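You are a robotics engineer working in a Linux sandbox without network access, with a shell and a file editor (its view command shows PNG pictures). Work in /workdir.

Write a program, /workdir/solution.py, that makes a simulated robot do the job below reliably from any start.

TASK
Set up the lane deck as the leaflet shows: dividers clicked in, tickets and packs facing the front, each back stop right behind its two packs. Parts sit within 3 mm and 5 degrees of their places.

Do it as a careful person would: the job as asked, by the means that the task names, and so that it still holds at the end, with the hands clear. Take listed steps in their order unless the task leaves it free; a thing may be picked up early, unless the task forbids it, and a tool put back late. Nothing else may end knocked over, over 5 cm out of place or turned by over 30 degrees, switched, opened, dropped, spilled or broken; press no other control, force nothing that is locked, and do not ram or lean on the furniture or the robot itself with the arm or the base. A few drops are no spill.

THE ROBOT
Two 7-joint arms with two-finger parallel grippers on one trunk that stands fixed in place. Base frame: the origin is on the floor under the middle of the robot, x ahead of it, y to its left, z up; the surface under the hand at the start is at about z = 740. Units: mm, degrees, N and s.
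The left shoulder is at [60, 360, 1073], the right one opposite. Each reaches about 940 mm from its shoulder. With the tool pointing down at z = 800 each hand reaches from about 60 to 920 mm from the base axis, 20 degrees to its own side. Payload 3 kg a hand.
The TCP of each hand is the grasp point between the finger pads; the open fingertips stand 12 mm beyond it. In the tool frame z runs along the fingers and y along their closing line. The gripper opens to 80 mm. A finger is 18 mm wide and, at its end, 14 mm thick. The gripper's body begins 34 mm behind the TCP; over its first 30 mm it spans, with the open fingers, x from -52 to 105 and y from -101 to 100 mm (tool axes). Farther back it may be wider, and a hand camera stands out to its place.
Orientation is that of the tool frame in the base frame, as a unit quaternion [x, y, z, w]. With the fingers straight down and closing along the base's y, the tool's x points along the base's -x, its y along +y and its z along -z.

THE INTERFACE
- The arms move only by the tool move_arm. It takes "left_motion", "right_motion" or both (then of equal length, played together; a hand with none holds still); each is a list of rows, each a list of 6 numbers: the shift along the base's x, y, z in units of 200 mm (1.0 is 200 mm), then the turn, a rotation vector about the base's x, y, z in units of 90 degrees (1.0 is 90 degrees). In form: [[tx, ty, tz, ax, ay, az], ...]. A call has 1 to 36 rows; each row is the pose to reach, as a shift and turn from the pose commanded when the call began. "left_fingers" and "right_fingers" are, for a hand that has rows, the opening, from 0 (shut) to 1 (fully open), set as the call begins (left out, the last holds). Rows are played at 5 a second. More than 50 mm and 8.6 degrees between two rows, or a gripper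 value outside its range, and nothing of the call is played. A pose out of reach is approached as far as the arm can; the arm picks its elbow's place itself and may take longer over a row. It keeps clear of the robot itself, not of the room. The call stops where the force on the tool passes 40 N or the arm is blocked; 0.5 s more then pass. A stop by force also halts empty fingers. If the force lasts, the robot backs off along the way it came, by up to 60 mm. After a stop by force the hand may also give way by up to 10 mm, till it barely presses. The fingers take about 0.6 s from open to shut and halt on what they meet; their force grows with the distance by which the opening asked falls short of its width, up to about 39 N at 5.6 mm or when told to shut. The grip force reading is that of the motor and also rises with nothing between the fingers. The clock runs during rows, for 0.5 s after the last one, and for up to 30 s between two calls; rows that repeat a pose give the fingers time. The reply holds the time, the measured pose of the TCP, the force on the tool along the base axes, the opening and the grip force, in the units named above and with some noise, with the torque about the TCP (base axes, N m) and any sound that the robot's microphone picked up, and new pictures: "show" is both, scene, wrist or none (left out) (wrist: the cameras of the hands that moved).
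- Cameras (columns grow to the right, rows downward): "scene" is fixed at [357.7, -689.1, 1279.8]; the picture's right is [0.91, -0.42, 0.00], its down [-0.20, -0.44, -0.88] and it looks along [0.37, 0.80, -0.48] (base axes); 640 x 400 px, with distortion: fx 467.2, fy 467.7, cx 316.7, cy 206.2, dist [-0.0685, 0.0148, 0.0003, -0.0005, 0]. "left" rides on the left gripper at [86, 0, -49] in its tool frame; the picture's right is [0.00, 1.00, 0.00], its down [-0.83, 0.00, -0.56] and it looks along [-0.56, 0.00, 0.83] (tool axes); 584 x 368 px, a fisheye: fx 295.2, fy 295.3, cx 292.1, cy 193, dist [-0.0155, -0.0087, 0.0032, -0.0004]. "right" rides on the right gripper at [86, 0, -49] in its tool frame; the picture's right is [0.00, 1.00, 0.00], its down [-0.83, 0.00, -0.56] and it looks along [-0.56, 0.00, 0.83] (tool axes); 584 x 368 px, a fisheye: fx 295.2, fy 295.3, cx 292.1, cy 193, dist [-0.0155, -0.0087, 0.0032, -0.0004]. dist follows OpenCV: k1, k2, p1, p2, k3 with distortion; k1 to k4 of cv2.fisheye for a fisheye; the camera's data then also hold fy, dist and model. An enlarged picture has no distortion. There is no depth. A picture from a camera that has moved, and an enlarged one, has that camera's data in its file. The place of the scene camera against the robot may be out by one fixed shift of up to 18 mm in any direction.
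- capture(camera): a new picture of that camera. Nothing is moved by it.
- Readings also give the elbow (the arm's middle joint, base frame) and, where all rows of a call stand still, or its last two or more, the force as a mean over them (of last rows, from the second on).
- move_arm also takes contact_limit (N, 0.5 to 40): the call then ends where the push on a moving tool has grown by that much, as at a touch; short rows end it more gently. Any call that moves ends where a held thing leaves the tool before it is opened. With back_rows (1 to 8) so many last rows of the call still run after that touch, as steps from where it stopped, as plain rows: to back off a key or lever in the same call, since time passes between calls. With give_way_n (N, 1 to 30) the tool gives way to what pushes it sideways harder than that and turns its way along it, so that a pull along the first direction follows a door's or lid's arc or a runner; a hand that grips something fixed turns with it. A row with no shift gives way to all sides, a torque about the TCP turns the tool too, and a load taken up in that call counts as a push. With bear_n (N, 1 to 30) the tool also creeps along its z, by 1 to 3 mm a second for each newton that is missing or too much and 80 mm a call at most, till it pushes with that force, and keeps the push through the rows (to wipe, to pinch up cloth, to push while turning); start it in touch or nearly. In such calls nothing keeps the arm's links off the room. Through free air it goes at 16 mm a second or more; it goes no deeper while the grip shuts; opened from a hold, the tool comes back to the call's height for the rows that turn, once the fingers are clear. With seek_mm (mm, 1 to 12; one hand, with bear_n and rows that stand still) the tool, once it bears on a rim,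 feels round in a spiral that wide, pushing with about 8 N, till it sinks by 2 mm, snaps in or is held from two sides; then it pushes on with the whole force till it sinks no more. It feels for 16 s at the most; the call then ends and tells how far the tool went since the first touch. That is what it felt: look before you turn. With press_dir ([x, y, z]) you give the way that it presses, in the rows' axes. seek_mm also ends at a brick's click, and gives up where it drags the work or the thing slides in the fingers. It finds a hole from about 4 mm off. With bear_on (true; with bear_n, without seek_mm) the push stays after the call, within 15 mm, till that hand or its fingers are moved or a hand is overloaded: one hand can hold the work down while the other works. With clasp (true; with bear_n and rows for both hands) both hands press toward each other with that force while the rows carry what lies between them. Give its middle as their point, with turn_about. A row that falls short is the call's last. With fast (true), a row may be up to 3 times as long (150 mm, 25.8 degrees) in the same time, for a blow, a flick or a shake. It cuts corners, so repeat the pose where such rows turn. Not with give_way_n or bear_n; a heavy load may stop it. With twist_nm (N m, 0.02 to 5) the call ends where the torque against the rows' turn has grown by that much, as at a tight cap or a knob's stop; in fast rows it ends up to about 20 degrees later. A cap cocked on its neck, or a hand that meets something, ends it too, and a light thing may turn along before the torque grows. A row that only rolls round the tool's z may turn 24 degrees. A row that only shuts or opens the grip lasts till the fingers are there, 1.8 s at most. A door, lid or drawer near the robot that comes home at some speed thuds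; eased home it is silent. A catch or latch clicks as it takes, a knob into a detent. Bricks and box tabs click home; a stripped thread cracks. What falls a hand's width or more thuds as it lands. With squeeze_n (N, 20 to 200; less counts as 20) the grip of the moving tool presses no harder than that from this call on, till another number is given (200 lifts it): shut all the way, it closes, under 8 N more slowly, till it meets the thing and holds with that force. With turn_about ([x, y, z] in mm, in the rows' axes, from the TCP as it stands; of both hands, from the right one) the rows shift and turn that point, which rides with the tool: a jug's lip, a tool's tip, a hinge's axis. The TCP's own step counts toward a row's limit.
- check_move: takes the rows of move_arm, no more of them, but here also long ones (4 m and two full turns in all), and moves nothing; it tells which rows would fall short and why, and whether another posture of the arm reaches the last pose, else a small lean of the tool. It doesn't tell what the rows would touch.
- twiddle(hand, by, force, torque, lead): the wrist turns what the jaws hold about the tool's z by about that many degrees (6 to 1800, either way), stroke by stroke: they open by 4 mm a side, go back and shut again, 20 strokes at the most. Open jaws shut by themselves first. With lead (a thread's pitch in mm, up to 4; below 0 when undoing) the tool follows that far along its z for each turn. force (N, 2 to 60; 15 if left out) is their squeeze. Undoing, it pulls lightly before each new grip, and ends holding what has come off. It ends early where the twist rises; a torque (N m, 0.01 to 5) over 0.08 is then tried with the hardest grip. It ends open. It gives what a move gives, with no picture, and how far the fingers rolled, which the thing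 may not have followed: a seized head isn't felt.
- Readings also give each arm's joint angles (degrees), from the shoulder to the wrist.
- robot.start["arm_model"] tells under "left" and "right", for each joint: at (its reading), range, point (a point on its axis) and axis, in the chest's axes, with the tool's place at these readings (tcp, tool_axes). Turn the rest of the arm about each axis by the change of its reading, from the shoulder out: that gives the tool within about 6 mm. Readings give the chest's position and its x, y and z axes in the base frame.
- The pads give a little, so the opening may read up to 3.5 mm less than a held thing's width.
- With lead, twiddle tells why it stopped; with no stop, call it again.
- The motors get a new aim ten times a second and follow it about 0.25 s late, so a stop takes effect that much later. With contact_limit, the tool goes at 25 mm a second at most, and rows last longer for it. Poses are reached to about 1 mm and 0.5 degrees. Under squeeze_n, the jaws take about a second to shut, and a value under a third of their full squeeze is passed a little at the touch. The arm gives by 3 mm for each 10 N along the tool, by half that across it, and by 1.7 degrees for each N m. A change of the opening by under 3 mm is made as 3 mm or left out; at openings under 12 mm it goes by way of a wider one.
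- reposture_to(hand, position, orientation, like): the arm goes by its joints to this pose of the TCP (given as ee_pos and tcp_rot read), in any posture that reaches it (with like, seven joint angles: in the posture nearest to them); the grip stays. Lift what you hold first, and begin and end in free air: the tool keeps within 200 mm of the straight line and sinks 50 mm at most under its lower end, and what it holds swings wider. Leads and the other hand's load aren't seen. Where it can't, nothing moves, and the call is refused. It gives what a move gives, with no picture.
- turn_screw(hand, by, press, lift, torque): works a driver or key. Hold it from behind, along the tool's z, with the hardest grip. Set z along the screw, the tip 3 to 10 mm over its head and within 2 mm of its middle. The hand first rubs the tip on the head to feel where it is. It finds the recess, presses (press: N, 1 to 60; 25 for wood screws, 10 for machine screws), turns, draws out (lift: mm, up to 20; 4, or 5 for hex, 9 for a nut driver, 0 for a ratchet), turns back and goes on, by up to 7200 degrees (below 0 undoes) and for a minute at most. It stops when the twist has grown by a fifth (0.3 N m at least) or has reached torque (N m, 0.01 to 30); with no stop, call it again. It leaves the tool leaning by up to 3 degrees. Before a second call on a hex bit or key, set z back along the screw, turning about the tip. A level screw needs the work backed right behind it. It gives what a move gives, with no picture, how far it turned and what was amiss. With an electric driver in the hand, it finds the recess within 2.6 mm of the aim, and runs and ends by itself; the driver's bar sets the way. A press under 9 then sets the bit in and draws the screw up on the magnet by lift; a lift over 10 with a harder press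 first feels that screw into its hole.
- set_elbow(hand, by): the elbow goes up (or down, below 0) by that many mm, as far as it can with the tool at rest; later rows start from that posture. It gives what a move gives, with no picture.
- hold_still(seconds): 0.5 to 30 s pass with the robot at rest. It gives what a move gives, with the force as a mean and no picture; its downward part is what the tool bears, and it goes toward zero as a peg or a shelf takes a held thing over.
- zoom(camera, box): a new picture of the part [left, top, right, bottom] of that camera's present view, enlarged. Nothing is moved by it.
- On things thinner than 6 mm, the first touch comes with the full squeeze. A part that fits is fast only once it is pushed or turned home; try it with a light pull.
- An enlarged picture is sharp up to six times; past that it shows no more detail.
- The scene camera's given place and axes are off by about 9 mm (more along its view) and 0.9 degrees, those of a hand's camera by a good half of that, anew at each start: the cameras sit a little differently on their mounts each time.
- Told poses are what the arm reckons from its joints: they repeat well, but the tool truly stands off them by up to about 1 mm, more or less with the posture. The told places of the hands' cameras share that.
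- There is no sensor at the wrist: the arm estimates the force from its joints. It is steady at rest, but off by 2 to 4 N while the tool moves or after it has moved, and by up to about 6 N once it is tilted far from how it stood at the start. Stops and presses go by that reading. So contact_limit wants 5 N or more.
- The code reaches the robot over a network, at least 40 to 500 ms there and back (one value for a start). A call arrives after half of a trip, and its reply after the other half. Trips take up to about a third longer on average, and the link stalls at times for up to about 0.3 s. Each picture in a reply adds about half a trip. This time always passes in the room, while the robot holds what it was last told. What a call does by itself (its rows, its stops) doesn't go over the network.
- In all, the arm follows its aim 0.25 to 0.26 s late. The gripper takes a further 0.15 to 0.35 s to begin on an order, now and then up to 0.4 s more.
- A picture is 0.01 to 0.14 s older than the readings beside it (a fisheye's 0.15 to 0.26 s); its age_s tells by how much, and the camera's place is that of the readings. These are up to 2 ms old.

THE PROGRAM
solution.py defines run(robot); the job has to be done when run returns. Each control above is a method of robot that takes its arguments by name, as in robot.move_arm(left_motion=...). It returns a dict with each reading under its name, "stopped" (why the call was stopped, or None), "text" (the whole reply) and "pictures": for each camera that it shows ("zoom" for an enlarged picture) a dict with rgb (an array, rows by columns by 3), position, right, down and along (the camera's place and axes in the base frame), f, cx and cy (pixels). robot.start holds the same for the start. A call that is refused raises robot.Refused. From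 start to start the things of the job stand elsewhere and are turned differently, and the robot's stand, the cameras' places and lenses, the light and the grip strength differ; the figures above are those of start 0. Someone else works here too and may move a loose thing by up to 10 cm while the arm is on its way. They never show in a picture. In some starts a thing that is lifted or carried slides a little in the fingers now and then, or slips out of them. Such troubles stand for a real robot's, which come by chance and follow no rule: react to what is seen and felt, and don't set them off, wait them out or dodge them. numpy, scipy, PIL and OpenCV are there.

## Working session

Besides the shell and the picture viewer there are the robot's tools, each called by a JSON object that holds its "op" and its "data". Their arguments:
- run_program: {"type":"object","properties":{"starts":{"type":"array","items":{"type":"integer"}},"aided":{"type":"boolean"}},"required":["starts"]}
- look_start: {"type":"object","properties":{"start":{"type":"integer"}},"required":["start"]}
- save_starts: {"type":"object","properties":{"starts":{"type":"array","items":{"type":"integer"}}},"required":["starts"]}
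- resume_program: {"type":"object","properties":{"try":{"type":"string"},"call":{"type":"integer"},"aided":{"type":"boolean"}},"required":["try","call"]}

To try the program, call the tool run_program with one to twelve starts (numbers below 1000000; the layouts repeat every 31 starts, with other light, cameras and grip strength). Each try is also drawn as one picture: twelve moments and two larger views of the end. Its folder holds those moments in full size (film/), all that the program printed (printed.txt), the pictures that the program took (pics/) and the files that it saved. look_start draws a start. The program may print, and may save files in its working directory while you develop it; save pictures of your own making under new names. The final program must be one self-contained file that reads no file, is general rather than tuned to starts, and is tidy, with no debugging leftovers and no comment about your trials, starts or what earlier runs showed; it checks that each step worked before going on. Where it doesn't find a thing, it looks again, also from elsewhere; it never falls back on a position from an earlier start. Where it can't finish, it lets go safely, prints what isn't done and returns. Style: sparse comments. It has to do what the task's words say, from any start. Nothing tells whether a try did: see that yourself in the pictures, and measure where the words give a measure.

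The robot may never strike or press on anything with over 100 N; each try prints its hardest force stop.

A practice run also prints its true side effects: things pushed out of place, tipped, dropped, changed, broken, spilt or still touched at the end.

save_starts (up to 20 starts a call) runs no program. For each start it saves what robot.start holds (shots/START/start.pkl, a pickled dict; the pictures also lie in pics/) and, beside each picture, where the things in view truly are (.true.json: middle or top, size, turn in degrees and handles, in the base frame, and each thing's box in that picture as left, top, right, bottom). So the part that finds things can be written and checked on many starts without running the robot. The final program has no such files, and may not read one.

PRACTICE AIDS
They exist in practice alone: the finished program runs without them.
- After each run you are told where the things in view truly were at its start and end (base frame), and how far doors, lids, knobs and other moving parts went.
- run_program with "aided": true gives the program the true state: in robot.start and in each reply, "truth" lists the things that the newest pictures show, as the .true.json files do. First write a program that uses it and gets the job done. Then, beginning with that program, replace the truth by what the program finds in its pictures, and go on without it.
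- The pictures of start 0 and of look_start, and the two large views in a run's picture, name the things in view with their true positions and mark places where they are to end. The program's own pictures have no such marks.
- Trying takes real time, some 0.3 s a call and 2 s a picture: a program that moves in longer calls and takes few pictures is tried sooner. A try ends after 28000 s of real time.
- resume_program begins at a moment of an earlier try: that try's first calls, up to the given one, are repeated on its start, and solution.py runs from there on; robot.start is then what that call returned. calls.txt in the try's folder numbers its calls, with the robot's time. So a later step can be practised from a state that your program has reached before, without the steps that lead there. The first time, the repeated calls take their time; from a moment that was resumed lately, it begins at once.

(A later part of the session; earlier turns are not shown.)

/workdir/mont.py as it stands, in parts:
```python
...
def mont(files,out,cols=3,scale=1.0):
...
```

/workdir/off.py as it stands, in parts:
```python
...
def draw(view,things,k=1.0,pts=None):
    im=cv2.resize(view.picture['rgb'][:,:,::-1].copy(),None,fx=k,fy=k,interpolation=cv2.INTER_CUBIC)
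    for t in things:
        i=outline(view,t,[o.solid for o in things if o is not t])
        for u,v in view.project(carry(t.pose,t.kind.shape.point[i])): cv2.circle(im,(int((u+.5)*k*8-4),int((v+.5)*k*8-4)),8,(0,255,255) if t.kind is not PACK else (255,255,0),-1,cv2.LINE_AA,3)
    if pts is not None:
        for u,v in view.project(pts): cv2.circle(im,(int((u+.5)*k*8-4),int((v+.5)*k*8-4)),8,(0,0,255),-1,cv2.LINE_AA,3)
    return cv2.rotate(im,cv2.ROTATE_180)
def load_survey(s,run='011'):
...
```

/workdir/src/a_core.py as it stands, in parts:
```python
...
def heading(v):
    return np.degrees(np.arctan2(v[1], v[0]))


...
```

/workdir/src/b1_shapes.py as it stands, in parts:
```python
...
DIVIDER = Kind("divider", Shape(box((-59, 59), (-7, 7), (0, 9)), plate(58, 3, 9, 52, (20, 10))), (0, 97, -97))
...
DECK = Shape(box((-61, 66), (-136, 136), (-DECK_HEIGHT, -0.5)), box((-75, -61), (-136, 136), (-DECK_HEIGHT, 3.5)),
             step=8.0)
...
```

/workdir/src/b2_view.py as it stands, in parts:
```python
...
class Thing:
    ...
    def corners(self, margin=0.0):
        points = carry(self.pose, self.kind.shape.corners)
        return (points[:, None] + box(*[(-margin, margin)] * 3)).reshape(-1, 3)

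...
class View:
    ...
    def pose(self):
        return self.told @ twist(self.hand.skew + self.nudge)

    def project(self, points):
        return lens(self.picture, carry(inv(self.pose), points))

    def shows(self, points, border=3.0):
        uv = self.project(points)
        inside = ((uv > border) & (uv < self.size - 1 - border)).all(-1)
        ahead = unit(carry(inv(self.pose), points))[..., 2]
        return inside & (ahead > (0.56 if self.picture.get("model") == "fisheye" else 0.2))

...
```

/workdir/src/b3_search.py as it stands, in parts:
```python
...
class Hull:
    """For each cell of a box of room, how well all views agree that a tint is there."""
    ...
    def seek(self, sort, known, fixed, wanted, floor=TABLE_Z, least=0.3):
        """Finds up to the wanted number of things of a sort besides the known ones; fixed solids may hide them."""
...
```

```bash
cd /workdir && cat src/b2_view.py
```

```text
# ---------------------------------------------------------------- seeing

# Hue from, hue to, least and most saturation.
TINTS = {"blue": (208, 247, 0.33, 1.0), "violet": (249, 300, 0.25, 1.0), "green": (80, 160, 0.24, 1.0),
         "orange": (8, 31, 0.36, 1.0), "deep orange": (8, 28.5, 0.55, 1.0), "wood": (27.5, 44, 0.25, 0.66)}


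class Thing:
    def __init__(self, kind, colour, pose):
        self.kind, self.colour, self.pose = kind, colour, pose

    @property
    def tint(self):
        return "deep orange" if self.kind is FENCE and self.colour == "orange" else self.colour

    @property
    def solid(self):
        return self.kind.shape, self.pose

    @property
    def bulk(self):
        return self.kind.bulk, self.pose

    @property
    def middle(self):
        return carry(self.pose, self.kind.shape.middle)

    @property
    def upright(self):
        return self.pose[2, 2] > 0.9

    def corners(self, margin=0.0):
        points = carry(self.pose, self.kind.shape.corners)
        return (points[:, None] + box(*[(-margin, margin)] * 3)).reshape(-1, 3)

    def moved(self, pose):
        return Thing(self.kind, self.colour, pose)

    def flips(self):
        """The thing, and the three half turns of it that fill the same room."""
        middle = shift(*self.kind.shape.middle)
        return [self.moved(self.pose @ middle @ turn(*axis) @ inv(middle))
                for axis in ((0, 0, 0), (0, 0, 180), (180, 0, 0), (0, 180, 0))]

    def lowered(self, floor):
        return self.moved(shift(z=floor - self.corners()[:, 2].min()) @ self.pose)

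    def __str__(self):
        return f"{self.colour} {self.kind.name}" if self.colour in LANES else self.kind.name


class View:
    """A picture from a hand's camera; hands lists the grippers' solids at that moment."""

    def __init__(self, picture, hand, hands=()):
        self.picture, self.hand, self.hands = picture, hand, list(hands)
        self.told = told_pose(picture)
        self.nudge = np.zeros(6)
        self.size = np.array(picture["rgb"].shape[1::-1])
        rgb = cv2.GaussianBlur(picture["rgb"].astype(np.float32), (0, 0), 0.7)
        few = rgb[::4, ::4].reshape(-1, 3)
        plain = few[(np.ptp(few, axis=1) < 0.2 * few.max(1)) & (few.max(1) > 50) & (few.max(1) < 235)]
        grey = np.median(plain, axis=0) if len(plain) > 300 else np.ones(3)
        self.rgb = rgb * (grey.mean() / grey).astype(np.float32)
        self.masks = {}

    @property
    def pose(self):
        return self.told @ twist(self.hand.skew + self.nudge)

    def project(self, points):
        return lens(self.picture, carry(inv(self.pose), points))

    def shows(self, points, border=3.0):
        uv = self.project(points)
        inside = ((uv > border) & (uv < self.size - 1 - border)).all(-1)
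        ahead = unit(carry(inv(self.pose), points))[..., 2]
        return inside & (ahead > (0.56 if self.picture.get("model") == "fisheye" else 0.2))

    def sample(self, image, points):
        uv = self.project(points).astype(np.float32)
        flat = uv.reshape(len(uv), -1, 2)
        values = cv2.remap(image, flat[..., 0], flat[..., 1], cv2.INTER_LINEAR, borderMode=cv2.BORDER_REPLICATE)
        return values.reshape(uv.shape[:-1] + image.shape[2:])

    def scale(self, points):
        """Pixels for each mm at these points."""
        local = carry(inv(self.pose), points)
        far = np.linalg.norm(local, axis=-1) if self.picture.get("model") == "fisheye" else local[..., 2]
        return self.picture["f"] / np.maximum(far, 10.0)

    def hidden(self, points, solids, grown=1.0):
        return hidden(self.pose[:3, 3], points, [*solids, *self.hands], grown)

    def mask(self, tint):
        if tint not in self.masks:
            h, s, v = cv2.split(cv2.cvtColor(self.rgb / 255, cv2.COLOR_RGB2HSV))
            if tint == "white":
                floor = cv2.medianBlur(cv2.resize(np.uint8(np.clip(v, 0, 1) * 255), None, fx=0.25, fy=0.25), 45)
                found = (s < 0.2) & (v * 255 > 1.13 * cv2.resize(floor, tuple(self.size)))
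            else:
                low, high, pale, deep = TINTS[tint]
                found = (h > low) & (h < high) & (s > pale) & (s <= deep) & (s * v > 0.045)
            self.masks[tint] = found.astype(np.float32)
        return self.masks[tint]

    def paint(self, solid):
        image = np.zeros(self.size[::-1], np.uint8)
        shape, pose = solid
        for number, piece in enumerate(shape.pieces):
            points = carry(pose, np.vstack([piece, shape.point[shape.piece == number]]))
            if carry(inv(self.pose), points)[:, 2].min() > 10.0:
                uv = np.clip(self.project(points), -2e3, 2e3)
                cv2.fillConvexPoly(image, cv2.convexHull(np.int32(uv * 8)), 1, shift=3)
        return image > 0

    def edges(self, points, runs, outs, reach, tint):
        """Seeks the picture's edges beside model edges.

        Gives for each the normal of the plane through the camera and the edge found (camera axes),
        whether one was found, and whether the tint covers both sides, which hides it.
        """
        across = unit(np.cross(runs, points - self.pose[:3, 3]))
        across *= np.where((across * outs).sum(1) < 0, -1.0, 1.0)[:, None]
        scale = self.scale(points)
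        pitch = np.maximum(reach / 16.0, 0.35 / scale)
        steps = np.arange(-24, 25)[None, :] * pitch[:, None]
        grid = (points[:, None, None] + steps[:, :, None, None] * across[:, None, None]
                + np.linspace(-0.4, 0.4, 5)[None, None, :, None] * runs[:, None, None])
        blur = max(1.0, 0.8 / np.median(pitch * scale))
        slope = gaussian_filter1d(self.sample(self.rgb, grid).mean(2), blur, axis=1, order=1)
        strength = slope.mean(2) if tint == "hole" else np.sqrt((slope ** 2).mean(2))
        score, merged = strength * blur, np.zeros(len(points), bool)
        if tint in TINTS or tint == "white":
            share = self.sample(self.mask(tint), grid).mean(2)
            fall = -gaussian_filter1d(share, 2 * blur, axis=1, order=1) * 5 * blur
            score = score * np.clip(fall, 0, 1) * (fall > 0.3)
            merged = share[:, 16:40].mean(1) > 0.9
        limit = np.maximum(reach, 2.5 / scale)[:, None]
        score = np.where(np.abs(steps) <= limit, score * (1 - 0.4 * (steps / limit) ** 2), 0.0)
        rows = np.arange(len(points))
        best = score[:, 3:-3].argmax(1) + 3
        found = score[rows, best] > 1.5
        best += strength[rows[:, None], best[:, None] + np.arange(-2, 3)].argmax(1) - 2
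        a, b, c = (strength[rows, best + k] for k in (-1, 0, 1))
        found &= (b >= a) & (b >= c)
        offset = steps[rows, best] + pitch * np.clip(0.5 * (a - c) / (a - 2 * b + c - 1e-9), -1, 1)
        back = inv(self.pose)
        normal = unit(np.cross(runs @ back[:3, :3].T, carry(back, points + offset[:, None] * across)))
        return normal, found, merged


def outline(view, thing, solids, creases=False):
    """The model edges of a thing that should show in a view."""
    shape, pose = thing.solid
    eye = carry(inv(pose), view.pose[:3, 3])
    sight = unit(eye - shape.point)
    one, other = (sight * shape.one).sum(1), (sight * shape.other).sum(1)
    keep = (one > 0) != (other > 0)
    if creases:
        keep |= (one > 0.15) & (other > 0.15) & ((shape.one * shape.other).sum(1) < 0.5)
    keep &= np.linalg.norm(np.cross(unit(shape.run), sight), axis=1) > 0.25
    if thing.kind is PACK:
        x, y, z = shape.point.T
        keep &= ~((np.abs(x) < 27) & (np.abs(y) > 5) & (z > 8) & (z < 46))
    index = np.nonzero(keep)[0]
    index = index[~shape.crossed(eye, shape.point[index], 2.0, 0.05, shape.piece[index])]
    points = carry(pose, shape.point[index])
    return index[view.shows(points) & ~view.hidden(points, solids)]


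def measure(thing, views, solids, reach, tint):
    """For each view: model points, planes that they should lie in, spread, and edges in view."""
    shape, turned = thing.kind.shape, thing.pose[:3, :3].T
    marks = []
    for view in views:
        index = outline(view, thing, solids, creases=tint is None)
        if len(index):
            points = carry(thing.pose, shape.point[index])
            outs = (shape.one[index] + shape.other[index]) @ turned
            normal, found, merged = view.edges(points, shape.run[index] @ turned, outs, reach, tint)
            spread = np.hypot(thing.kind.rough, 0.4 / view.scale(points))
            marks.append((inv(view.pose), shape.point[index][found], normal[found], spread[found],
                          (found | ~merged).sum()))
    return marks


def misfit(marks, pose):
    return np.concatenate([np.zeros(0)] + [(carry(back @ pose, points) * normal).sum(1) / spread
                                           for back, points, normal, spread, _ in marks])


def fit(thing, views, freedom, reaches, solids=(), tint="own", pivot=None):
    """Fits a thing's outline to the views; gives it, and the share of its outline that matches.

    freedom: spread of shifts and turns along the axes of pivot (by default, the base's at its middle).
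    """
    tint = thing.tint if tint == "own" else tint
    pivot = shift(*thing.middle) if pivot is None else pivot
    local, freedom = inv(pivot) @ thing.pose, np.array(freedom, float)
    x, marks = np.zeros(6), []
    for reach in reaches:
        marks = measure(thing, views, solids, reach, tint)
        if sum(len(mark[1]) for mark in marks) < 6:
            return thing, 0.0
        loose = max(1.0, reach / (8 * np.median(np.concatenate([mark[3] for mark in marks]))))
        x = solve(lambda v: (misfit(marks, pivot @ twist(v) @ local) / loose, 2 * v / freedom), x, 1)
        thing = thing.moved(pivot @ twist(x) @ local)
    matched = np.exp(-0.5 * (misfit(marks, thing.pose) / 3.0) ** 2).sum()
    return thing, matched / max(sum(mark[4] for mark in marks), 15)


def spot(views, pose, marks, span, yaws=(0.0,), solids=()):
    """Slides and turns a pattern of dark-to-light edges over its plane; gives the best pose and its match."""
    cell, best = 2.0, (0.0, pose)
    n = (np.array(span) / cell).astype(int)
    sides = [np.rint((marks[:, :2] + side * 2.0 * marks[:, 6:8]) / cell).astype(int) for side in (-1, 1)]
    edge = np.abs(sides).max((0, 1))
    xs, ys = (np.arange(-m, m + 1) * cell for m in n + edge)
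    lights = [np.log(view.rgb.mean(2) + 8) for view in views]
    free = [~view.hidden(carry(pose, marks[:, :3]), solids) if solids else np.ones(len(marks), bool) for view in views]
    for yaw in yaws:
        frame, score = pose @ turn(z=yaw), np.zeros(2 * n + 1, np.float32)
        for z in np.unique(marks[:, 2]):
            cells = carry(frame, np.stack(np.meshgrid(xs, ys, [z], indexing="ij"), -1)[:, :, 0])
            for view, light, usable in zip(views, lights, free):
                plan = np.where(view.shows(cells), view.sample(light, cells), np.nan)
                for k in np.nonzero(usable & (marks[:, 2] == z))[0]:
                    dark, bright = (plan[i:i + len(score), j:j + score.shape[1]] for i, j in (s[k] + edge for s in sides))
                    score += np.fmin(np.fmax(bright - dark, 0.0), 0.25)
        match = score.max() / (0.25 * max(np.sum(free), 10))
        if match > best[0]:
            best = (match, frame @ shift(*(np.unravel_index(score.argmax(), score.shape) - n) * cell))
    return best[1], best[0]


def rim_marks(view, deck, reach, solids):
    """Rim points found in a view, the planes that they should lie in, their spread, and the rims in view."""
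    points = carry(deck, RIMS[:, :3])
    rims = RIMS[view.shows(points) & ~view.hidden(points, solids, 2.0)]
    if not len(rims):
        return np.zeros((0, 3)), np.zeros((0, 3)), np.zeros(0), 0
    points = carry(deck, rims[:, :3])
    normal, found, _ = view.edges(points, rims[:, 3:6] @ deck[:3, :3].T, rims[:, 6:9] @ deck[:3, :3].T, reach, "hole")
    return rims[found, :3], normal[found], np.hypot(0.15, 0.3 / view.scale(points[found])), len(rims)


def rim_misfit(camera, deck, marks):
    return (carry(inv(camera) @ deck, marks[0]) * marks[1]).sum(1) / marks[2]


SKEW = np.array([4.0, 4.0, 4.0, 0.5, 0.5, 0.5])
WOBBLE = np.array([0.3, 0.3, 0.3, 0.05, 0.05, 0.05])


def register(views, deck, reaches, solids=(), loose=(3.0, 3.0, 0.01, 1.0), wobble=WOBBLE, hands=()):
    """Fits the deck's pose, each view's own small error and, for the given hands, the camera's mounting.

    Gives the deck's pose and the share of the rims in view that match.
    """
    first = 4 + 6 * len(hands)
    spread = np.r_[loose, np.tile(SKEW, len(hands)), np.tile(wobble, len(views))]
    x = np.r_[np.zeros(4), np.ravel([hand.skew for hand in hands]), np.ravel([view.nudge for view in views])]

    def apply(v):
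        for hand, skew in zip(hands, v[4:first].reshape(-1, 6)):
            hand.skew = skew
        for view, nudge in zip(views, v[first:].reshape(-1, 6)):
            view.nudge = nudge
        return deck @ shift(*v[:3]) @ turn(z=v[3])

    def errors(v):
        pose = apply(v)
        return np.concatenate([rim_misfit(view.pose, pose, mark) for view, mark in zip(views, marks)])

    for reach in reaches:
        pose = apply(x)
        marks = [rim_marks(view, pose, reach, solids) for view in views]
        x = solve(lambda v: (errors(v) / max(1.0, reach / 1.2), 2 * v / spread), x, 2)
    return apply(x), (np.abs(errors(x)) < 3.5).sum() / max(sum(mark[3] for mark in marks), 20)


def calibrate(views, deck):
    """Finds the deck's pose together with the mounting errors of the cameras that took the views."""
    good = []
    for view in views:
        seen = spot([view], deck, RIMS, (30, 30), (-3, -1.5, 0, 1.5, 3))[0]
        error = inv(view.pose) @ deck @ inv(seen) @ view.pose
        view.nudge = np.r_[error[:3, 3], rotvec(error)]
        if register([view], deck, (4, 2.5, 1.5, 1.2), loose=[0.01] * 4, wobble=4 * SKEW)[1] > 0.75:
            good.append(view)
    hands = list({view.hand for view in views})
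    if any(sum(view.hand is hand for view in good) < 3 for hand in hands):
        raise Trouble("the deck's holes do not show in the pictures")
    return register(good, deck, (1.2, 1.2), loose=(30.0, 30.0, 0.7, 10.0), hands=hands)[0]
```

```bash
cd /workdir && cat src/b3_search.py && cat src/c_hand.py
```

```text
# ---------------------------------------------------------------- searching

LEVEL = (12.0, 12.0, 0.01, 0.01, 0.01, 12.0)
FREE = (12.0, 12.0, 12.0, 15.0, 15.0, 15.0)


def distances(mask):
    return cv2.distanceTransform(np.uint8(~mask), cv2.DIST_L2, 3)


def patches(view, thing, scale):
    """Where a thing's tint shows, with the prints on it filled in."""
    reach = thing.kind.bridge * scale
    mask = view.mask(thing.tint) > 0
    return mask | (distances(distances(mask) > reach) > reach) if reach else mask


def filled(thing, views, solids):
    """The share of a thing's body that shows its tint."""
    points = carry(thing.pose, thing.kind.probes + thing.kind.shape.middle)
    shown = [view.sample(np.float32(patches(view, thing, view.scale(thing.middle))), points)
             [view.shows(points) & ~view.hidden(points, solids)] for view in views]
    return np.concatenate([np.zeros(0)] + shown).sum() / max(sum(map(len, shown)), 8)


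def print_match(thing, views, solids):
    """How well the white prints lie where they should: up to 1, below 0 for the wrong way round."""
    kind, scores = thing.kind, [0.0]
    for view in views if kind.prints else ():
        eye = unit(carry(inv(thing.pose), view.pose[:3, 3]) - kind.shape.middle)
        x, z = np.mgrid[-24:24.1:2.0, 8:kind.height - 5:2.0].reshape(2, -1)
        y = np.sign(eye[1]) * abs(kind.prints[0][0])
        points = carry(thing.pose, np.c_[x, np.full(len(x), y), z])
        seen = view.shows(points) & ~view.hidden(points, solids)
        if abs(eye[1]) > 0.25 and seen.sum() > 30:
            due = np.any([(side == y) & (x >= a) & (x <= b) & (z >= c) & (z <= d) for side, a, b, c, d in kind.prints], 0)
            white = 1.0 - view.sample(view.mask(thing.colour), points)
            scores.append((np.where(due, white - 0.35, 0.1 - white) * seen).sum() / 150.0)
    return float(np.sum(scores))


def right_way_round(thing, views, solids, freedom, pivot=None):
    """Of a thing's half turns, the one that the views show; without clear signs, the thing as it is."""
    tried = []
    for number, flip in enumerate(thing.flips()):
        flip, support = fit(flip, views, freedom, (4, 2), solids, pivot=pivot)
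        tried.append((support + print_match(flip, views, solids) + 0.015 * (number == 0), flip))
    return max(tried, key=lambda entry: entry[0])[1]


def settled(thing):
    """The thing laid exactly into a resting pose on the table, if it is close to one."""
    for roll in (0, 180, *thing.kind.rests, *np.negative(thing.kind.rests)):
        pose = turn(z=heading(thing.pose[:, 0])) @ turn(x=roll)
        rest = thing.moved(shift(*(thing.middle - carry(pose, thing.kind.shape.middle))) @ pose).lowered(TABLE_Z)
        if abs(rest.middle[2] - thing.middle[2]) < 2.5 and apart(rest.pose, thing.pose)[1] < 4.0:
            return rest
    return None


def overlap(one, other):
    points = carry(inv(other.pose) @ one.pose, one.kind.probes + one.kind.shape.middle)
    return (other.kind.shape.depth(points) < 1.0).mean() > 0.2


class Hull:
    """For each cell of a box of room, how well all views agree that a tint is there."""

    CELL = 4.0

    def __init__(self, views, low, high):
        self.views, self.low = views, np.array(low, float)
        axes = [np.arange(a, b, self.CELL, dtype=np.float32) for a, b in zip(low, high)]
        cells = np.stack(np.meshgrid(*axes, indexing="ij"), -1)
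        self.shape = cells.shape[:3]
        cells = cells.reshape(len(cells), -1, 3)
        self.maps = [np.where(view.shows(cells)[..., None], view.project(cells), -9).astype(np.float32)
                     for view in views]
        self.count = np.maximum(2.0, sum(uv[..., 0] > 0 for uv in self.maps))

    def agreement(self, sort, known):
        total = 0.0
        for view, uv in zip(self.views, self.maps):
            scale = view.scale(view.pose[:3, 3] + view.pose[:3, 2] * (TABLE_Z - view.pose[2, 3]) / view.pose[2, 2])
            image = np.clip(1.0 - distances(patches(view, sort, scale)) / (3.0 * scale), -2.0, 1.0).astype(np.float32)
            for other in ("blue", *LANES):
                image[(view.mask(other) > 0) & (image < -0.3)] = -0.3
            for solid in [thing.solid for thing in known] + view.hands:
                image[view.paint(solid)] = 0.0
            total = total + cv2.remap(image, uv, None, cv2.INTER_LINEAR)
        return (total / self.count).reshape(self.shape).astype(np.float32)

    def guesses(self, sort, known, floor, most):
        """Poses that lie within the tint: resting on the floor, or any at all if floor is None."""
        kind, volume = sort.kind, self.agreement(sort, known)
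        if floor is None:
            turns = [turn(z=yaw) @ turn(x=roll) @ turn(y=pitch) for roll in range(0, 180, 15)
                     for yaw in range(0, 180, 12) for pitch in range(0, 180, 30)]
        else:
            turns = [turn(z=yaw) @ turn(x=roll) for roll in kind.rests for yaw in range(0, 180, 5)]
        margin = int(np.linalg.norm(kind.probes, axis=1).max() / self.CELL) + 2
        padded = np.pad(volume, margin, constant_values=-1.0)
        padded[:, :, margin - 1] = padded[:, :, margin]
        strides = np.array(padded.strides) // padded.itemsize
        cells = np.argwhere(volume > max(0.25, np.partition(volume.ravel(), -4000)[-4000] if floor is None else 0))
        found = []
        for T in turns:
            pose, some = T @ shift(*-kind.shape.middle), cells
            if floor is not None:
                pose = sort.moved(pose).lowered(floor).pose
                some = cells[cells[:, 2] == round((carry(pose, kind.shape.middle)[2] - self.low[2]) / self.CELL)]
            steps = np.rint(carry(T, kind.probes) / self.CELL).astype(int) @ strides
            score = padded.ravel()[((some + margin) @ strides)[:, None] + steps].mean(1)
            found += [(score[i], self.low + some[i] * self.CELL, T, pose)
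                      for i in np.argsort(-score)[:3 if floor is None else 40]]
        chosen = []
        for score, middle, T, pose in sorted(found, key=lambda entry: -entry[0]):
            if score < 0.15 or len(chosen) == most:
                break
            if all(np.linalg.norm(middle - at) > 14 or np.abs(np.diag(T.T @ U)).min() < 0.94 for at, U, _ in chosen):
                chosen.append((middle, T, sort.moved(shift(*middle * [1, 1, floor is None]) @ pose)))
        return [thing for _, _, thing in chosen]

    def seek(self, sort, known, fixed, wanted, floor=TABLE_Z, least=0.3):
        """Finds up to the wanted number of things of a sort besides the known ones; fixed solids may hide them."""
        found = []
        while len(found) < wanted:
            solids = [thing.solid for thing in known + found] + fixed
            tried = []
            for guess in self.guesses(sort, known + found, floor, 4 + 3 * (wanted - len(found)) + 8 * (floor is None)):
                views = [view for view in self.views if view.shows(guess.corners()).mean() > 0.5]
                thing, support = fit(guess, views, FREE if floor is None else LEVEL, (8, 5, 3), solids)
                if clearance(thing.solid, fixed) > -4.0:
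                    tried.append((support * filled(thing, views, solids), thing, views))
            before = len(found)
            for support, thing, views in sorted(tried, key=lambda entry: -entry[0]):
                if support > least and len(found) < wanted and not any(overlap(thing, other) for other in known + found):
                    found.append(right_way_round(thing, views, solids, FREE if floor is None else LEVEL))
            if len(found) == before:
                break
        return found


# ---------------------------------------------------------------- hands

ARM_SPAN, WRIST_OFFSET, WRIST_BACK = 719.0, 88.0, 207.0


class Hand:
    """One arm with its gripper and camera."""

    def __init__(self, robot, side):
        self.robot, self.side = robot, side
        self.sign = 1.0 if side == "left" else -1.0
        self.read(robot.start)
        self.aim = self.pose
        self.optics = robot.start["pictures"][side]
        self.mount = inv(self.pose) @ told_pose(self.optics)
        self.skew = np.zeros(6)
        self.opening = self.gap
        self.shoulder = np.add(robot.start["chest position"], robot.start["arm_model"][side]["point"][0])
        self.other = None

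    def read(self, reply):
        self.reply = reply
        self.pose = shift(*reply[self.side + "_ee_pos"])
        self.pose[:3, :3] = Rotation.from_quat(reply[self.side + "_tcp_rot"]).as_matrix()
        self.gap = reply[self.side + "_finger_gap"]
        self.force = np.array(reply.get(self.side + "_mean force", reply[self.side + "_contact_force"]))

    def spare(self, T):
        """How far the arm stays short of its full stretch in this pose."""
        way = self.shoulder - carry(T, [0, 0, -WRIST_BACK])
        axial = way @ T[:3, 2]
        return ARM_SPAN - np.hypot(np.linalg.norm(way - axial * T[:3, 2]) - WRIST_OFFSET, axial)

    def yaw_of(self, T):
        """Yaw of a tool pose, unwound into the range that the wrist can turn through."""
        return wrap(heading([T[1, 1] - T[0, 0], -T[1, 0] - T[0, 1]]), -70.0 * self.sign)

    def path(self, start, goal, step):
        a, b = self.yaw_of(start), self.yaw_of(goal)
        lean_a, lean_b = turn(z=-a) @ start, turn(z=-b) @ goal
        lean = rotvec(lean_b @ inv(lean_a))
        way = goal[:3, 3] - start[:3, 3]
        n = int(max(1, np.ceil(np.linalg.norm(way) / step),
                    np.ceil(np.hypot(b - a, np.linalg.norm(lean)) / min(7.0, step / 3))))
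        shares = np.arange(1, n + 1) / n
        if n > 1:
            shares = np.r_[0.4 / n, shares[:-1], 1 - 0.4 / n, 1.0]
        poses = []
        for s in shares:
            T = turn(z=a + s * (b - a)) @ turn(*(s * lean)) @ lean_a
            T[:3, 3] = start[:3, 3] + s * way
            poses.append(T)
        return poses

    def rows(self, poses):
        rows, last = [], np.zeros(3)
        for T in poses:
            v = rotvec(T @ inv(self.aim))
            last = min((v, v - 360.0 * unit(v)), key=lambda w: np.linalg.norm(w - last))
            rows.append(np.r_[(T[:3, 3] - self.aim[:3, 3]) / 200.0, last / 90.0].tolist())
        return rows

    def play(self, poses, opening=None, **options):
        """One call of move_arm; gives the reason why it stopped, if it did."""
        options[self.side + "_motion"] = self.rows(poses)
        if opening is not None:
            self.opening = opening
            options[self.side + "_fingers"] = float(np.clip(opening / 80.0, 0.0, 1.0))
        self.read(self.robot.move_arm(**options))
        off, askew = apart(self.pose, poses[-1])
        self.aim = self.pose if self.reply["stopped"] or off > 1.5 or askew > 1.0 else poses[-1]
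        return self.reply["stopped"]

    def move(self, *goals, step=40.0, rest=1, **options):
        poses = []
        for goal in goals:
            poses += self.path(poses[-1] if poses else self.aim, goal, step)
        poses += poses[-1:] * rest
        while poses:
            n = 0
            while n < min(36, len(poses)) and apart(self.aim, poses[n])[1] < 160.0:
                n += 1
            stopped = self.play(poses[:max(n, 1)], **options)
            if stopped:
                return stopped
            poses = poses[max(n, 1):]
        return None

    def fingers(self, opening, rest=5, **options):
        return self.play([self.aim] * rest, opening=opening, **options)

    def viewpoint(self, target, distance, yaw, slant):
        """Tool pose whose camera faces the target, slant degrees off the vertical."""
        along = (tool((0, 0, 0), 0.0) @ self.mount)[:3, 2]
        T = tool((0, 0, 0), yaw, np.degrees(np.arctan2(along[0], -along[2])) - slant)
        camera = T @ self.mount
        return shift(*(np.asarray(target) - distance * camera[:3, 2] - camera[:3, 3])) @ T

    def look(self, points=None):
        """A whole picture, or an enlarged one that takes in the given points."""
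        if points is None:
            return View(self.robot.capture(camera=self.side)["pictures"][self.side], self)
        height, width = self.optics["rgb"].shape[:2]
        uv = lens(self.optics, carry(inv(self.pose @ self.mount @ twist(self.skew)), points))
        low = np.clip(uv.min(0) - 6, 0, [width - 40, height - 40])
        high = np.clip(uv.max(0) + 6, low + 40, [width, height])
        box = [int(v) for v in (*low, *high)]
        return View(self.robot.zoom(camera=self.side, box=box)["pictures"]["zoom"], self)
```

```bash
cd /workdir && cat dev_rec.py && echo ------- && cat exp.py && echo ------ && cat off.py && echo ----- && cat t7.py && echo ---- && cat mont.py && ls runs
```

```text
import pickle as _pk
REC=[]
TAG=['']
_look=Hand.look
def _rlook(self,points=None):
    v=_look(self,points)
    REC.append(dict(tag=TAG[0],side=self.side,pic=v.picture,pose=self.pose.copy(),gap=self.gap,skew=self.skew.copy(),mount=self.mount,truth=self.reply.get('truth')))
    return v
Hand.look=_rlook
def dump(): _pk.dump(REC,open('rec.pkl','wb'))
def cube(c,h): return np.array(c)+h*np.array([[i,j,k] for i in (-1,1) for j in (-1,1) for k in (-1,1)])
-------
def hold(point, approach, closing):
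    T = shift(*point); T[:3,:3] = np.array([np.cross(closing, approach), closing, approach]).T; return T
def run(robot):
    np.set_printoptions(suppress=True,linewidth=170,precision=1)
    L,R=Hand(robot,'left'),Hand(robot,'right')
    def chk(h,*goals):
        poses=[]
        for g in goals: poses+=h.path(poses[-1] if poses else h.aim,g,400)[-1:]
        r=robot.check_move(**{h.side+'_motion':h.rows(poses)}); print('   check',{k:v for k,v in r.items() if k not in('pictures','stopped')})
    def go(h,T,**o):
        s=h.move(T,**o); a=apart(h.pose,T)
        print('  ',h.side,np.round(a,1),round(h.spare(T)),(s or '')[:120],h.reply[h.side+'_joint angles'],h.force)
    for h,yaws in ((R,(60,120,180,240,265)),(R,(-60,-90,-110,-130))):
        r=robot.check_move(right_motion=h.rows([tool([600,-250,900],y) for y in yaws])); print(r['text'])
    r=robot.check_move(left_motion=L.rows([tool([872,299,827],-54)])); print(r,L.spare(tool([872,299,827],-54)))
    r=robot.check_move(left_motion=L.rows([tool([855,299,827],-54)])); print(r['text'],L.spare(tool([855,299,827],-54)))
    s3,c3=np.sin(np.radians(30)),np.cos(np.radians(30))
    cases=[('div28',hold([-28,-8,26],[0,1,0],[0,0,1]),58,hold([28,0,40],[0,0,-1],[0,1,0]),20),
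           ('div28b',hold([-28,-8,26],[0,1,0],[0,0,-1]),58,hold([28,0,40],[0,0,-1],[0,-1,0]),20),
           ('fence',hold([0,-10,12],[0,1,0],[-1,0,0]),72,hold([0,0,31],[0,0,-1],[0,1,0]),16),
           ('pack',hold([-12,-2,28],[s3,c3,0],[0,0,-1]),56,hold([10,0,47],[-s3,0,-c3],[0,1,0]),40)]
    for name,a,wa,b,wb in cases:
        across=unit(b[:3,2]-a[:3,2]);down=unit(a[:3,2]+b[:3,2])
        M=np.eye(4);M[:3,:3]=[np.cross(across,-down),across,-down]
        M=shift(540,0,960)@M
        A,B=M@a,M@b
        print(name,'yaws',L.yaw_of(A),R.yaw_of(B),'clear',clearance((gripper(wa),A),(gripper(wb),B)),'cam',a[:3,0],b[:3,0])
        go(R,shift(y=-150)@B@shift(z=-80),opening=wb); go(L,A,opening=wa); go(R,B@shift(z=-70)); chk(R,B)
        go(R,B,step=8,contact_limit=8); print('   left now',np.round(apart(L.pose,A),1))
        robot.capture(camera='scene')
        go(R,B@shift(z=-80),step=20); go(R,shift(y=-150)@B@shift(z=-80)); go(L,shift(y=200)@A)
------
import pickle,glob,json,time,sys,os
exec(''.join(open(f).read() for f in sorted(glob.glob('/workdir/src/*.py'))))
from mont import mont
np.set_printoptions(suppress=True,linewidth=170,precision=2)
class FH:
    def __init__(s,skew=None): s.skew=np.zeros(6) if skew is None else skew
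def draw(view,things,k=1.0,pts=None):
    im=cv2.resize(view.picture['rgb'][:,:,::-1].copy(),None,fx=k,fy=k,interpolation=cv2.INTER_CUBIC)
    for t in things:
        i=outline(view,t,[o.solid for o in things if o is not t])
        for u,v in view.project(carry(t.pose,t.kind.shape.point[i])): cv2.circle(im,(int((u+.5)*k*8-4),int((v+.5)*k*8-4)),8,(0,255,255) if t.kind is not PACK else (255,255,0),-1,cv2.LINE_AA,3)
    if pts is not None:
        for u,v in view.project(pts): cv2.circle(im,(int((u+.5)*k*8-4),int((v+.5)*k*8-4)),8,(0,0,255),-1,cv2.LINE_AA,3)
    return cv2.rotate(im,cv2.ROTATE_180)
def load_survey(s,run='011'):
    f=f'/workdir/cache_{run}_{s}.pkl'
    R=pickle.load(open(f'/workdir/runs/{run}_start{s}/rec.pkl','rb'))
    H={'left':FH(),'right':FH()}
    mk=lambda r:View(r['pic'],H[r['side']],[(gripper(r['gap']),r['pose'])])
    if os.path.exists(f): deck,H['left'].skew,H['right'].skew=pickle.load(open(f,'rb'))
    else:
        deck,m=max((spot([mk(r)],shift(640,0,768),RIMS,(180,260),np.arange(-21,22,3)) for r in R if r['tag']=='start'),key=lambda a:a[1])
        V=[mk(r) for r in R if r['tag']=='cal']; deck=calibrate(V,deck)
        print('cal',len(V),deck[:3,3],heading(deck[:,0]),H['left'].skew,H['right'].skew,np.std([v.nudge for v in V],0))
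        pickle.dump((deck,H['left'].skew,H['right'].skew),open(f,'wb'))
    T={}
    for r in R:
        for t in r['truth'] or []: T[(t['name'],tuple(t['centre']))]=t
    return deck,[mk(r) for r in R if r['tag'] in('start','survey')],list(T.values())
def err(t,truth):
    c=[x for x in truth if t.kind.name.split()[-1] in x['name']]
    x=min(c,key=lambda x:np.linalg.norm(x['centre']-t.middle))
    yaw=heading(t.pose[:,0])-(90 if t.kind is DIVIDER else 0)*1
    return np.round(t.middle-x['centre'],1),round((yaw-x['yaw']+90)%180-90,1),x['tilt']
-----
from off import *
for s in (33,34,47,51,54,56,57,37):
    deck,V,truth=load_survey(s)
    Lf,m=spot(V,shift(870,-150,740)@turn(z=-90),LEAFLET_EDGE,(260,130),np.arange(-24,25,2))
    lf,sp=fit(Thing(LEAFLET,None,Lf),V,LEVEL,(14,8,4)); print(s,'leaflet',Lf[:2,3],heading(Lf[:,0]).round(1),round(m,2),lf.pose[:2,3],heading(lf.pose[:,0]).round(1),round(sp,2))
    hull=Hull(V,(380,-620,742),(1000,620,830))
    known=[];fixed=[(DECK,deck),lf.solid]
    for kind,col,n in ((DIVIDER,'blue',4),(PACK,'green',2),(PACK,'violet',2),(PACK,'orange',2),(RACK,'wood',1)):
        t0=time.time();F=hull.seek(Thing(kind,col,None),known,fixed,n);known+=F
        def bad(t):
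            if kind is RACK: return t.middle,heading(t.pose[:,0]).round(1),round(fit(t,V,LEVEL,(3,))[1],2)
            c=[x for x in truth if t.kind.name.split()[-1] in x['name']];x=min(c,key=lambda x:np.linalg.norm(x['centre']-t.middle))
            return round(np.linalg.norm(x['centre']-t.middle),1),round(wrap(heading(t.pose[:,0])-x['yaw']-90*(kind is DIVIDER))),round(t.pose[2,2],1)
        print('  ',kind.name,col,len(F),round(time.time()-t0,1),*[bad(t) for t in F],end='')
    print()
----
import sys,cv2,numpy as np
def mont(files,out,cols=3,scale=1.0):
    ims=[cv2.imread(f) if isinstance(f,str) else f for f in files]
    ims=[cv2.resize(i,None,fx=scale,fy=scale,interpolation=cv2.INTER_AREA if scale<1 else cv2.INTER_CUBIC) for i in ims]
    h=max(i.shape[0] for i in ims);w=max(i.shape[1] for i in ims)
    rows=(len(ims)+cols-1)//cols
    M=np.zeros((rows*h,cols*w,3),np.uint8)
    for k,i in enumerate(ims):
        M[k//cols*h:k//cols*h+i.shape[0],k%cols*w:k%cols*w+i.shape[1]]=i
    cv2.imwrite(out,M)
if __name__=='__main__':
    mont(sys.argv[4:],sys.argv[1],int(sys.argv[2]),float(sys.argv[3]))
002_start1
004_start0
005_start0
006_start0
007_start0
008_start0
009_start0
010_start0
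011_start33
011_start34
011_start37
011_start47
011_start51
011_start54
011_start56
011_start57
012_start0
```

View /workdir/start0/pics/000_scene.png

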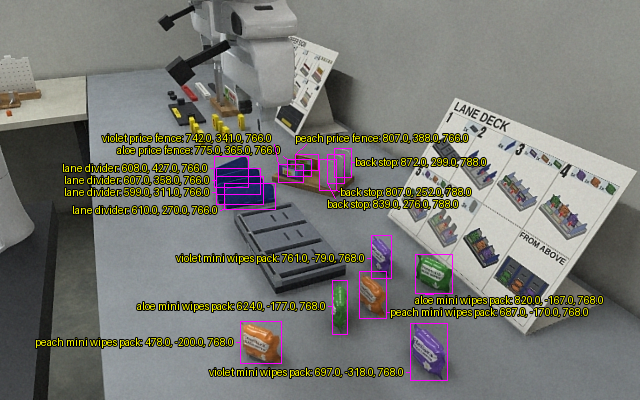

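```bash
cd /workdir && ls start0/pics shots/0 shots/0/pics v | head -120; cat shots/0/pics/*scene*.true.json 2>/dev/null | python3 -c "
import json,sys
d=json.load(sys.stdin)
for t in (d if isinstance(d,list) else d.get('things',d)): print(t)
" | cut -c1-260
```

```text
shots/0:
pics
start.pkl

shots/0/pics:
000_left.json
000_left.png
000_left.true.json
000_right.json
000_right.png
000_right.true.json
000_scene.json
000_scene.png
000_scene.true.json

start0/pics:
000_left.json
000_left.png
000_right.json
000_right.png
000_scene.json
000_scene.png

v:
a.png
b.png
{'name': 'aloe price fence', 'centre': [775.0, 365.0, 766.0], 'size': [72.0, 4.0, 40.0], 'yaw': -54.0, 'tilt': 0, 'foot_top_z': [746.0, 786.0], 'box': [287, 159, 311, 176]}
{'name': 'back stop', 'centre': [807.0, 252.0, 788.0], 'size': [46.0, 4.0, 84.0], 'yaw': -54.0, 'tilt': 0, 'foot_top_z': [746.0, 830.0], 'box': [319, 159, 336, 190]}
{'name': 'aloe mini wipes pack', 'centre': [624.0, -177.0, 768.0], 'size': [72.0, 26.0, 56.0], 'yaw': -116.0, 'tilt': 0, 'foot_top_z': [740.0, 796.0], 'box': [332, 280, 347, 334]}
{'name': 'aloe mini wipes pack', 'centre': [820.0, -167.0, 768.0], 'size': [72.0, 26.0, 56.0], 'yaw': -66.0, 'tilt': 0, 'foot_top_z': [740.0, 796.0], 'box': [415, 254, 452, 293]}
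{'name': 'peach price fence', 'centre': [807.0, 388.0, 766.0], 'size': [72.0, 4.0, 40.0], 'yaw': -54.0, 'tilt': 0, 'foot_top_z': [746.0, 786.0], 'box': [295, 154, 318, 170]}
{'name': 'back stop', 'centre': [839.0, 276.0, 788.0], 'size': [46.0, 4.0, 84.0], 'yaw': -54.0, 'tilt': 0, 'foot_top_z': [746.0, 830.0], 'box': [327, 154, 344, 183]}
{'name': 'peach mini wipes pack', 'centre': [687.0, -170.0, 768.0], 'size': [72.0, 26.0, 56.0], 'yaw': -86.0, 'tilt': 0, 'foot_top_z': [740.0, 796.0], 'box': [359, 271, 386, 318]}
{'name': 'peach mini wipes pack', 'centre': [478.0, -200.0, 768.0], 'size': [72.0, 26.0, 56.0], 'yaw': -54.0, 'tilt': 0, 'foot_top_z': [740.0, 796.0], 'box': [240, 321, 281, 363]}
{'name': 'violet price fence', 'centre': [742.0, 341.0, 766.0], 'size': [72.0, 4.0, 40.0], 'yaw': -54.0, 'tilt': 0, 'foot_top_z': [746.0, 786.0], 'box': [278, 164, 303, 182]}
{'name': 'back stop', 'centre': [872.0, 299.0, 788.0], 'size': [46.0, 4.0, 84.0], 'yaw': -54.0, 'tilt': 0, 'foot_top_z': [746.0, 830.0], 'box': [334, 148, 351, 177]}
{'name': 'violet mini wipes pack', 'centre': [761.0, -79.0, 768.0], 'size': [72.0, 26.0, 56.0], 'yaw': -92.0, 'tilt': 0, 'foot_top_z': [740.0, 796.0], 'box': [371, 235, 391, 278]}
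{'name': 'violet mini wipes pack', 'centre': [697.0, -318.0, 768.0], 'size': [72.0, 26.0, 56.0], 'yaw': -85.0, 'tilt': 0, 'foot_top_z': [740.0, 796.0], 'box': [410, 323, 447, 380]}
{'name': 'lane divider', 'centre': [610.0, 270.0, 766.0], 'size': [14.0, 118.0, 52.0], 'yaw': -96.0, 'tilt': 0, 'foot_top_z': [740.0, 792.0], 'box': [224, 183, 275, 209]}
{'name': 'lane divider', 'centre': [599.0, 311.0, 766.0], 'size': [14.0, 118.0, 52.0], 'yaw': -86.0, 'tilt': 0, 'foot_top_z': [740.0, 792.0], 'box': [216, 176, 263, 204]}
{'name': 'lane divider', 'centre': [607.0, 358.0, 766.0], 'size': [14.0, 118.0, 52.0], 'yaw': -82.0, 'tilt': 0, 'foot_top_z': [740.0, 792.0], 'box': [216, 168, 260, 194]}
{'name': 'lane divider', 'centre': [608.0, 427.0, 766.0], 'size': [14.0, 118.0, 52.0], 'yaw': -62.0, 'tilt': 0, 'foot_top_z': [740.0, 792.0], 'box': [214, 156, 248, 187]}
```

```bash
cd /workdir && cat > t9.py <<'E'
from off import *
s=34
deck,V,truth=load_survey(s)
hull=Hull(V,(380,-620,742),(1000,620,830))
F=hull.seek(Thing(DIVIDER,'blue',None),[],[(DECK,deck)],4)
for t in F: print(t.middle,heading(t.pose[:,0]),t.pose[2,2])
for x in truth:
    if 'divider' in x['name']: print(x)
ims=[]
for v in V:
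    p=np.vstack([t.corners(5) for t in F])
    if v.shows(p).all():
        uv=v.project(p);lo=uv.min(0).astype(int);hi=uv.max(0).astype(int)
        k=3
        im=cv2.rotate(draw(v,F,k),cv2.ROTATE_180)[lo[1]*k:hi[1]*k,lo[0]*k:hi[0]*k]
        im2=cv2.resize(v.picture['rgb'][lo[1]:hi[1],lo[0]:hi[0],::-1].copy(),None,fx=k,fy=k,interpolation=cv2.INTER_CUBIC)
        ims+= [cv2.rotate(im,cv2.ROTATE_180),cv2.rotate(im2,cv2.ROTATE_180)]
        print(v.pose[:3,3],v.pose[:3,2])
mont(ims[:8],'v/a.png',4)
E
python3 t9.py; ls runs/004_start0/pics runs/005_start0/pics | head -80
```

```text
[700.18 286.63 766.  ] -153.49957960220982 0.9999999997464197
[544.59  94.1  766.  ] -164.39579446432649 0.9999999995942049
[620.7  199.98 766.  ] -172.16595854237397 0.9999999995292906
[494.48 150.62 766.  ] 176.0658143936991 0.9999999993063384
{'name': 'lane divider', 'centre': [544.0, 95.0, 766.0], 'size': [14.0, 118.0, 52.0], 'yaw': -74.0, 'tilt': 0, 'foot_top_z': [740.0, 792.0]}
{'name': 'lane divider', 'centre': [494.0, 152.0, 766.0], 'size': [14.0, 118.0, 52.0], 'yaw': -94.0, 'tilt': 0, 'foot_top_z': [740.0, 792.0]}
{'name': 'lane divider', 'centre': [620.0, 201.0, 766.0], 'size': [14.0, 118.0, 52.0], 'yaw': -82.0, 'tilt': 0, 'foot_top_z': [740.0, 792.0]}
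{'name': 'lane divider', 'centre': [700.0, 288.0, 766.0], 'size': [14.0, 118.0, 52.0], 'yaw': -64.0, 'tilt': 0, 'foot_top_z': [740.0, 792.0]}
[ 493.82  356.05 1066.66] [ 0.47 -0.48 -0.74]
[ 713.74  389.23 1077.65] [-0.05 -0.59 -0.81]
[ 490.   -562.94 1074.06] [ 0.47  0.48 -0.74]
runs/004_start0/pics:
000_left.json
000_left.png
000_right.json
000_right.png
000_scene.json
000_scene.png
002_right.json
002_right.png
002_scene.json
002_scene.png
003_zoom.json
003_zoom.png
004_right.json
004_right.png
005_right.json
005_right.png
006_right.json
006_right.png
008_right.json
008_right.png
009_right.json
009_right.png
010_left.json
010_left.png
012_left.json
012_left.png
013_left.json
013_left.png

runs/005_start0/pics:
000_left.json
000_left.png
000_right.json
000_right.png
000_scene.json
000_scene.png
002_right.json
002_right.png
003_zoom.json
003_zoom.png
004_zoom.json
004_zoom.png
005_zoom.json
005_zoom.png
006_zoom.json
006_zoom.png
007_right.json
007_right.png
009_zoom.json
009_zoom.png
```

View /workdir/v/a.png

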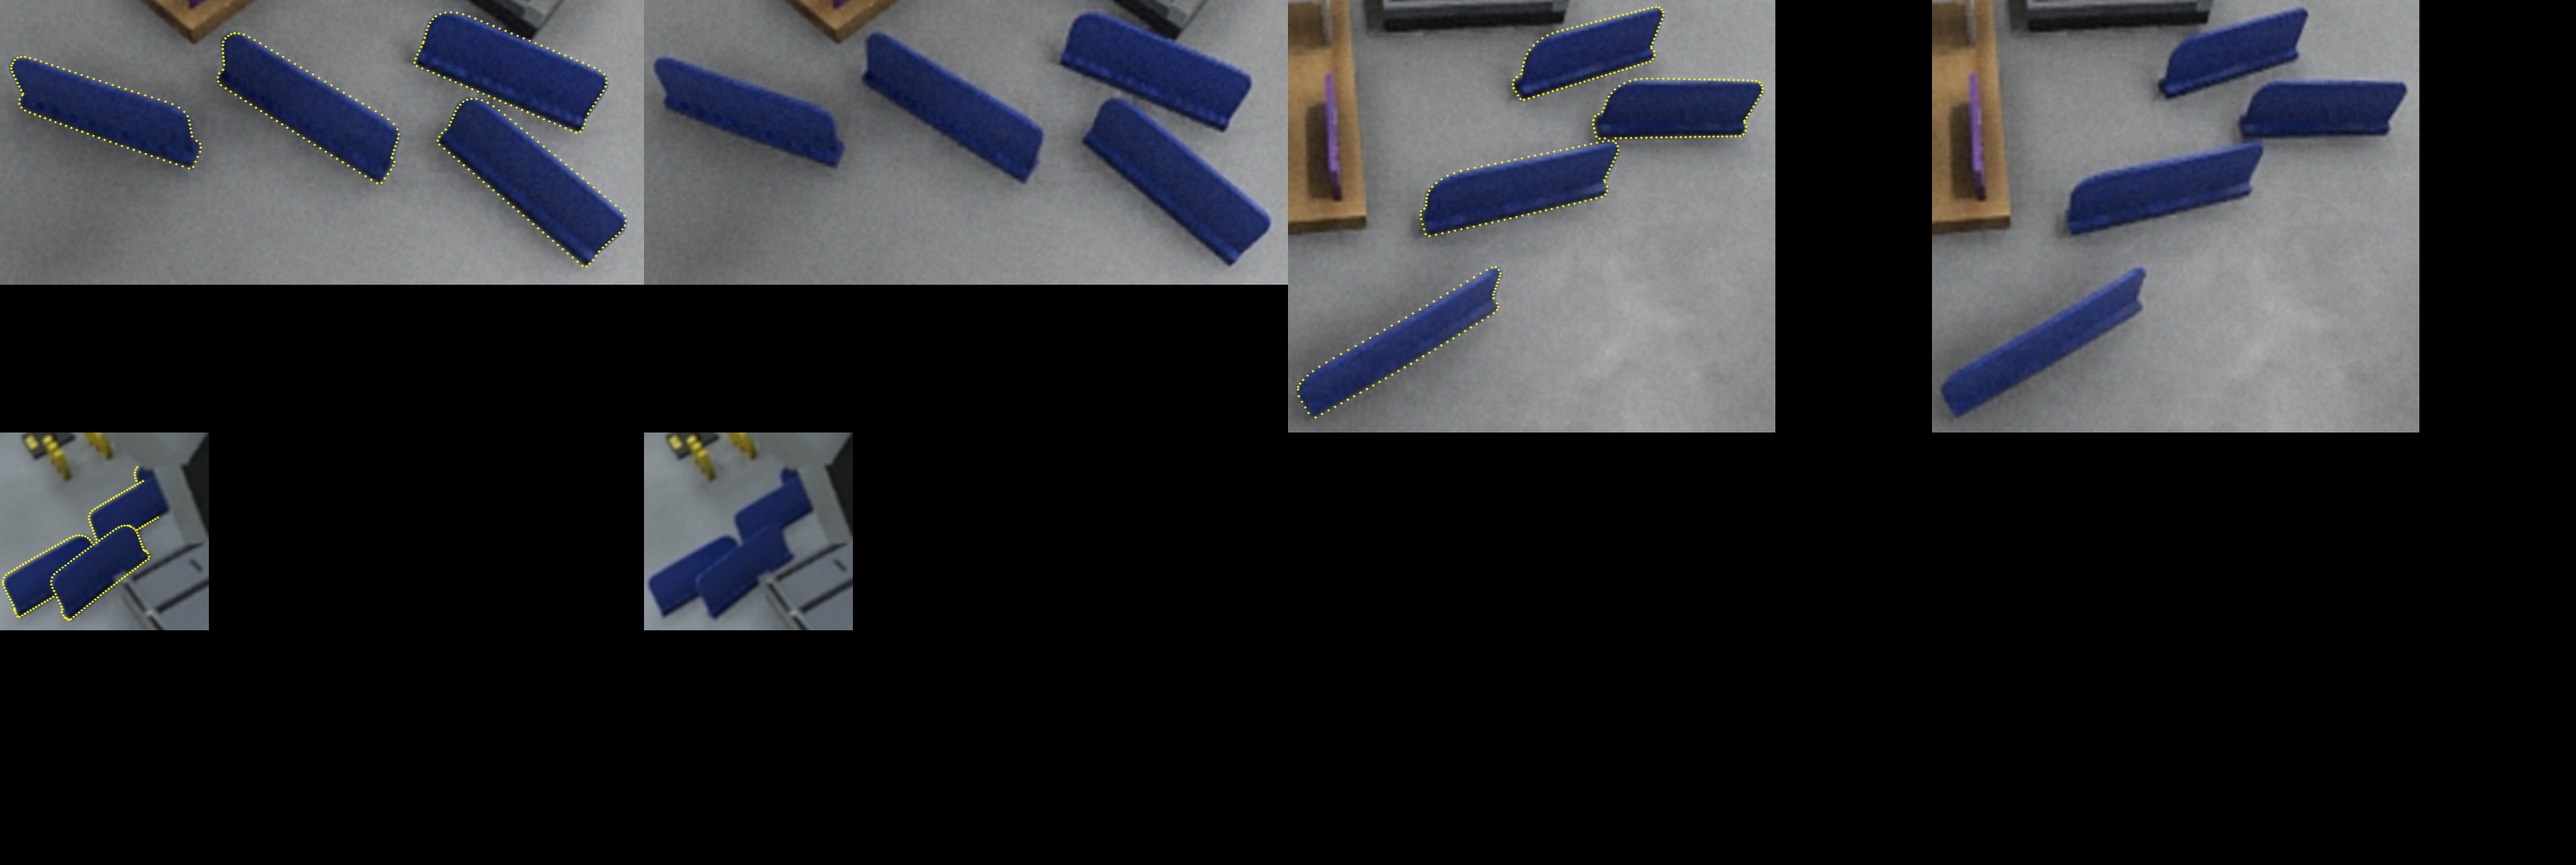

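```bash
cd /workdir && python3 - <<'E'
import glob,cv2
from mont import mont
fs=sorted(glob.glob('runs/00[56]_start0/pics/*zoom.png'))
print(len(fs))
ims=[]
for f in fs:
    im=cv2.rotate(cv2.imread(f),cv2.ROTATE_180); im=cv2.resize(im,None,fx=300/im.shape[1],fy=300/im.shape[1],interpolation=cv2.INTER_AREA)[:220]
    cv2.putText(im,f[5:8]+' '+f.split('/')[-1][:3],(3,15),0,0.5,(0,0,255),2); ims.append(im)
mont(ims[:48],'v/a.png',6)
E
```

```text
14
```

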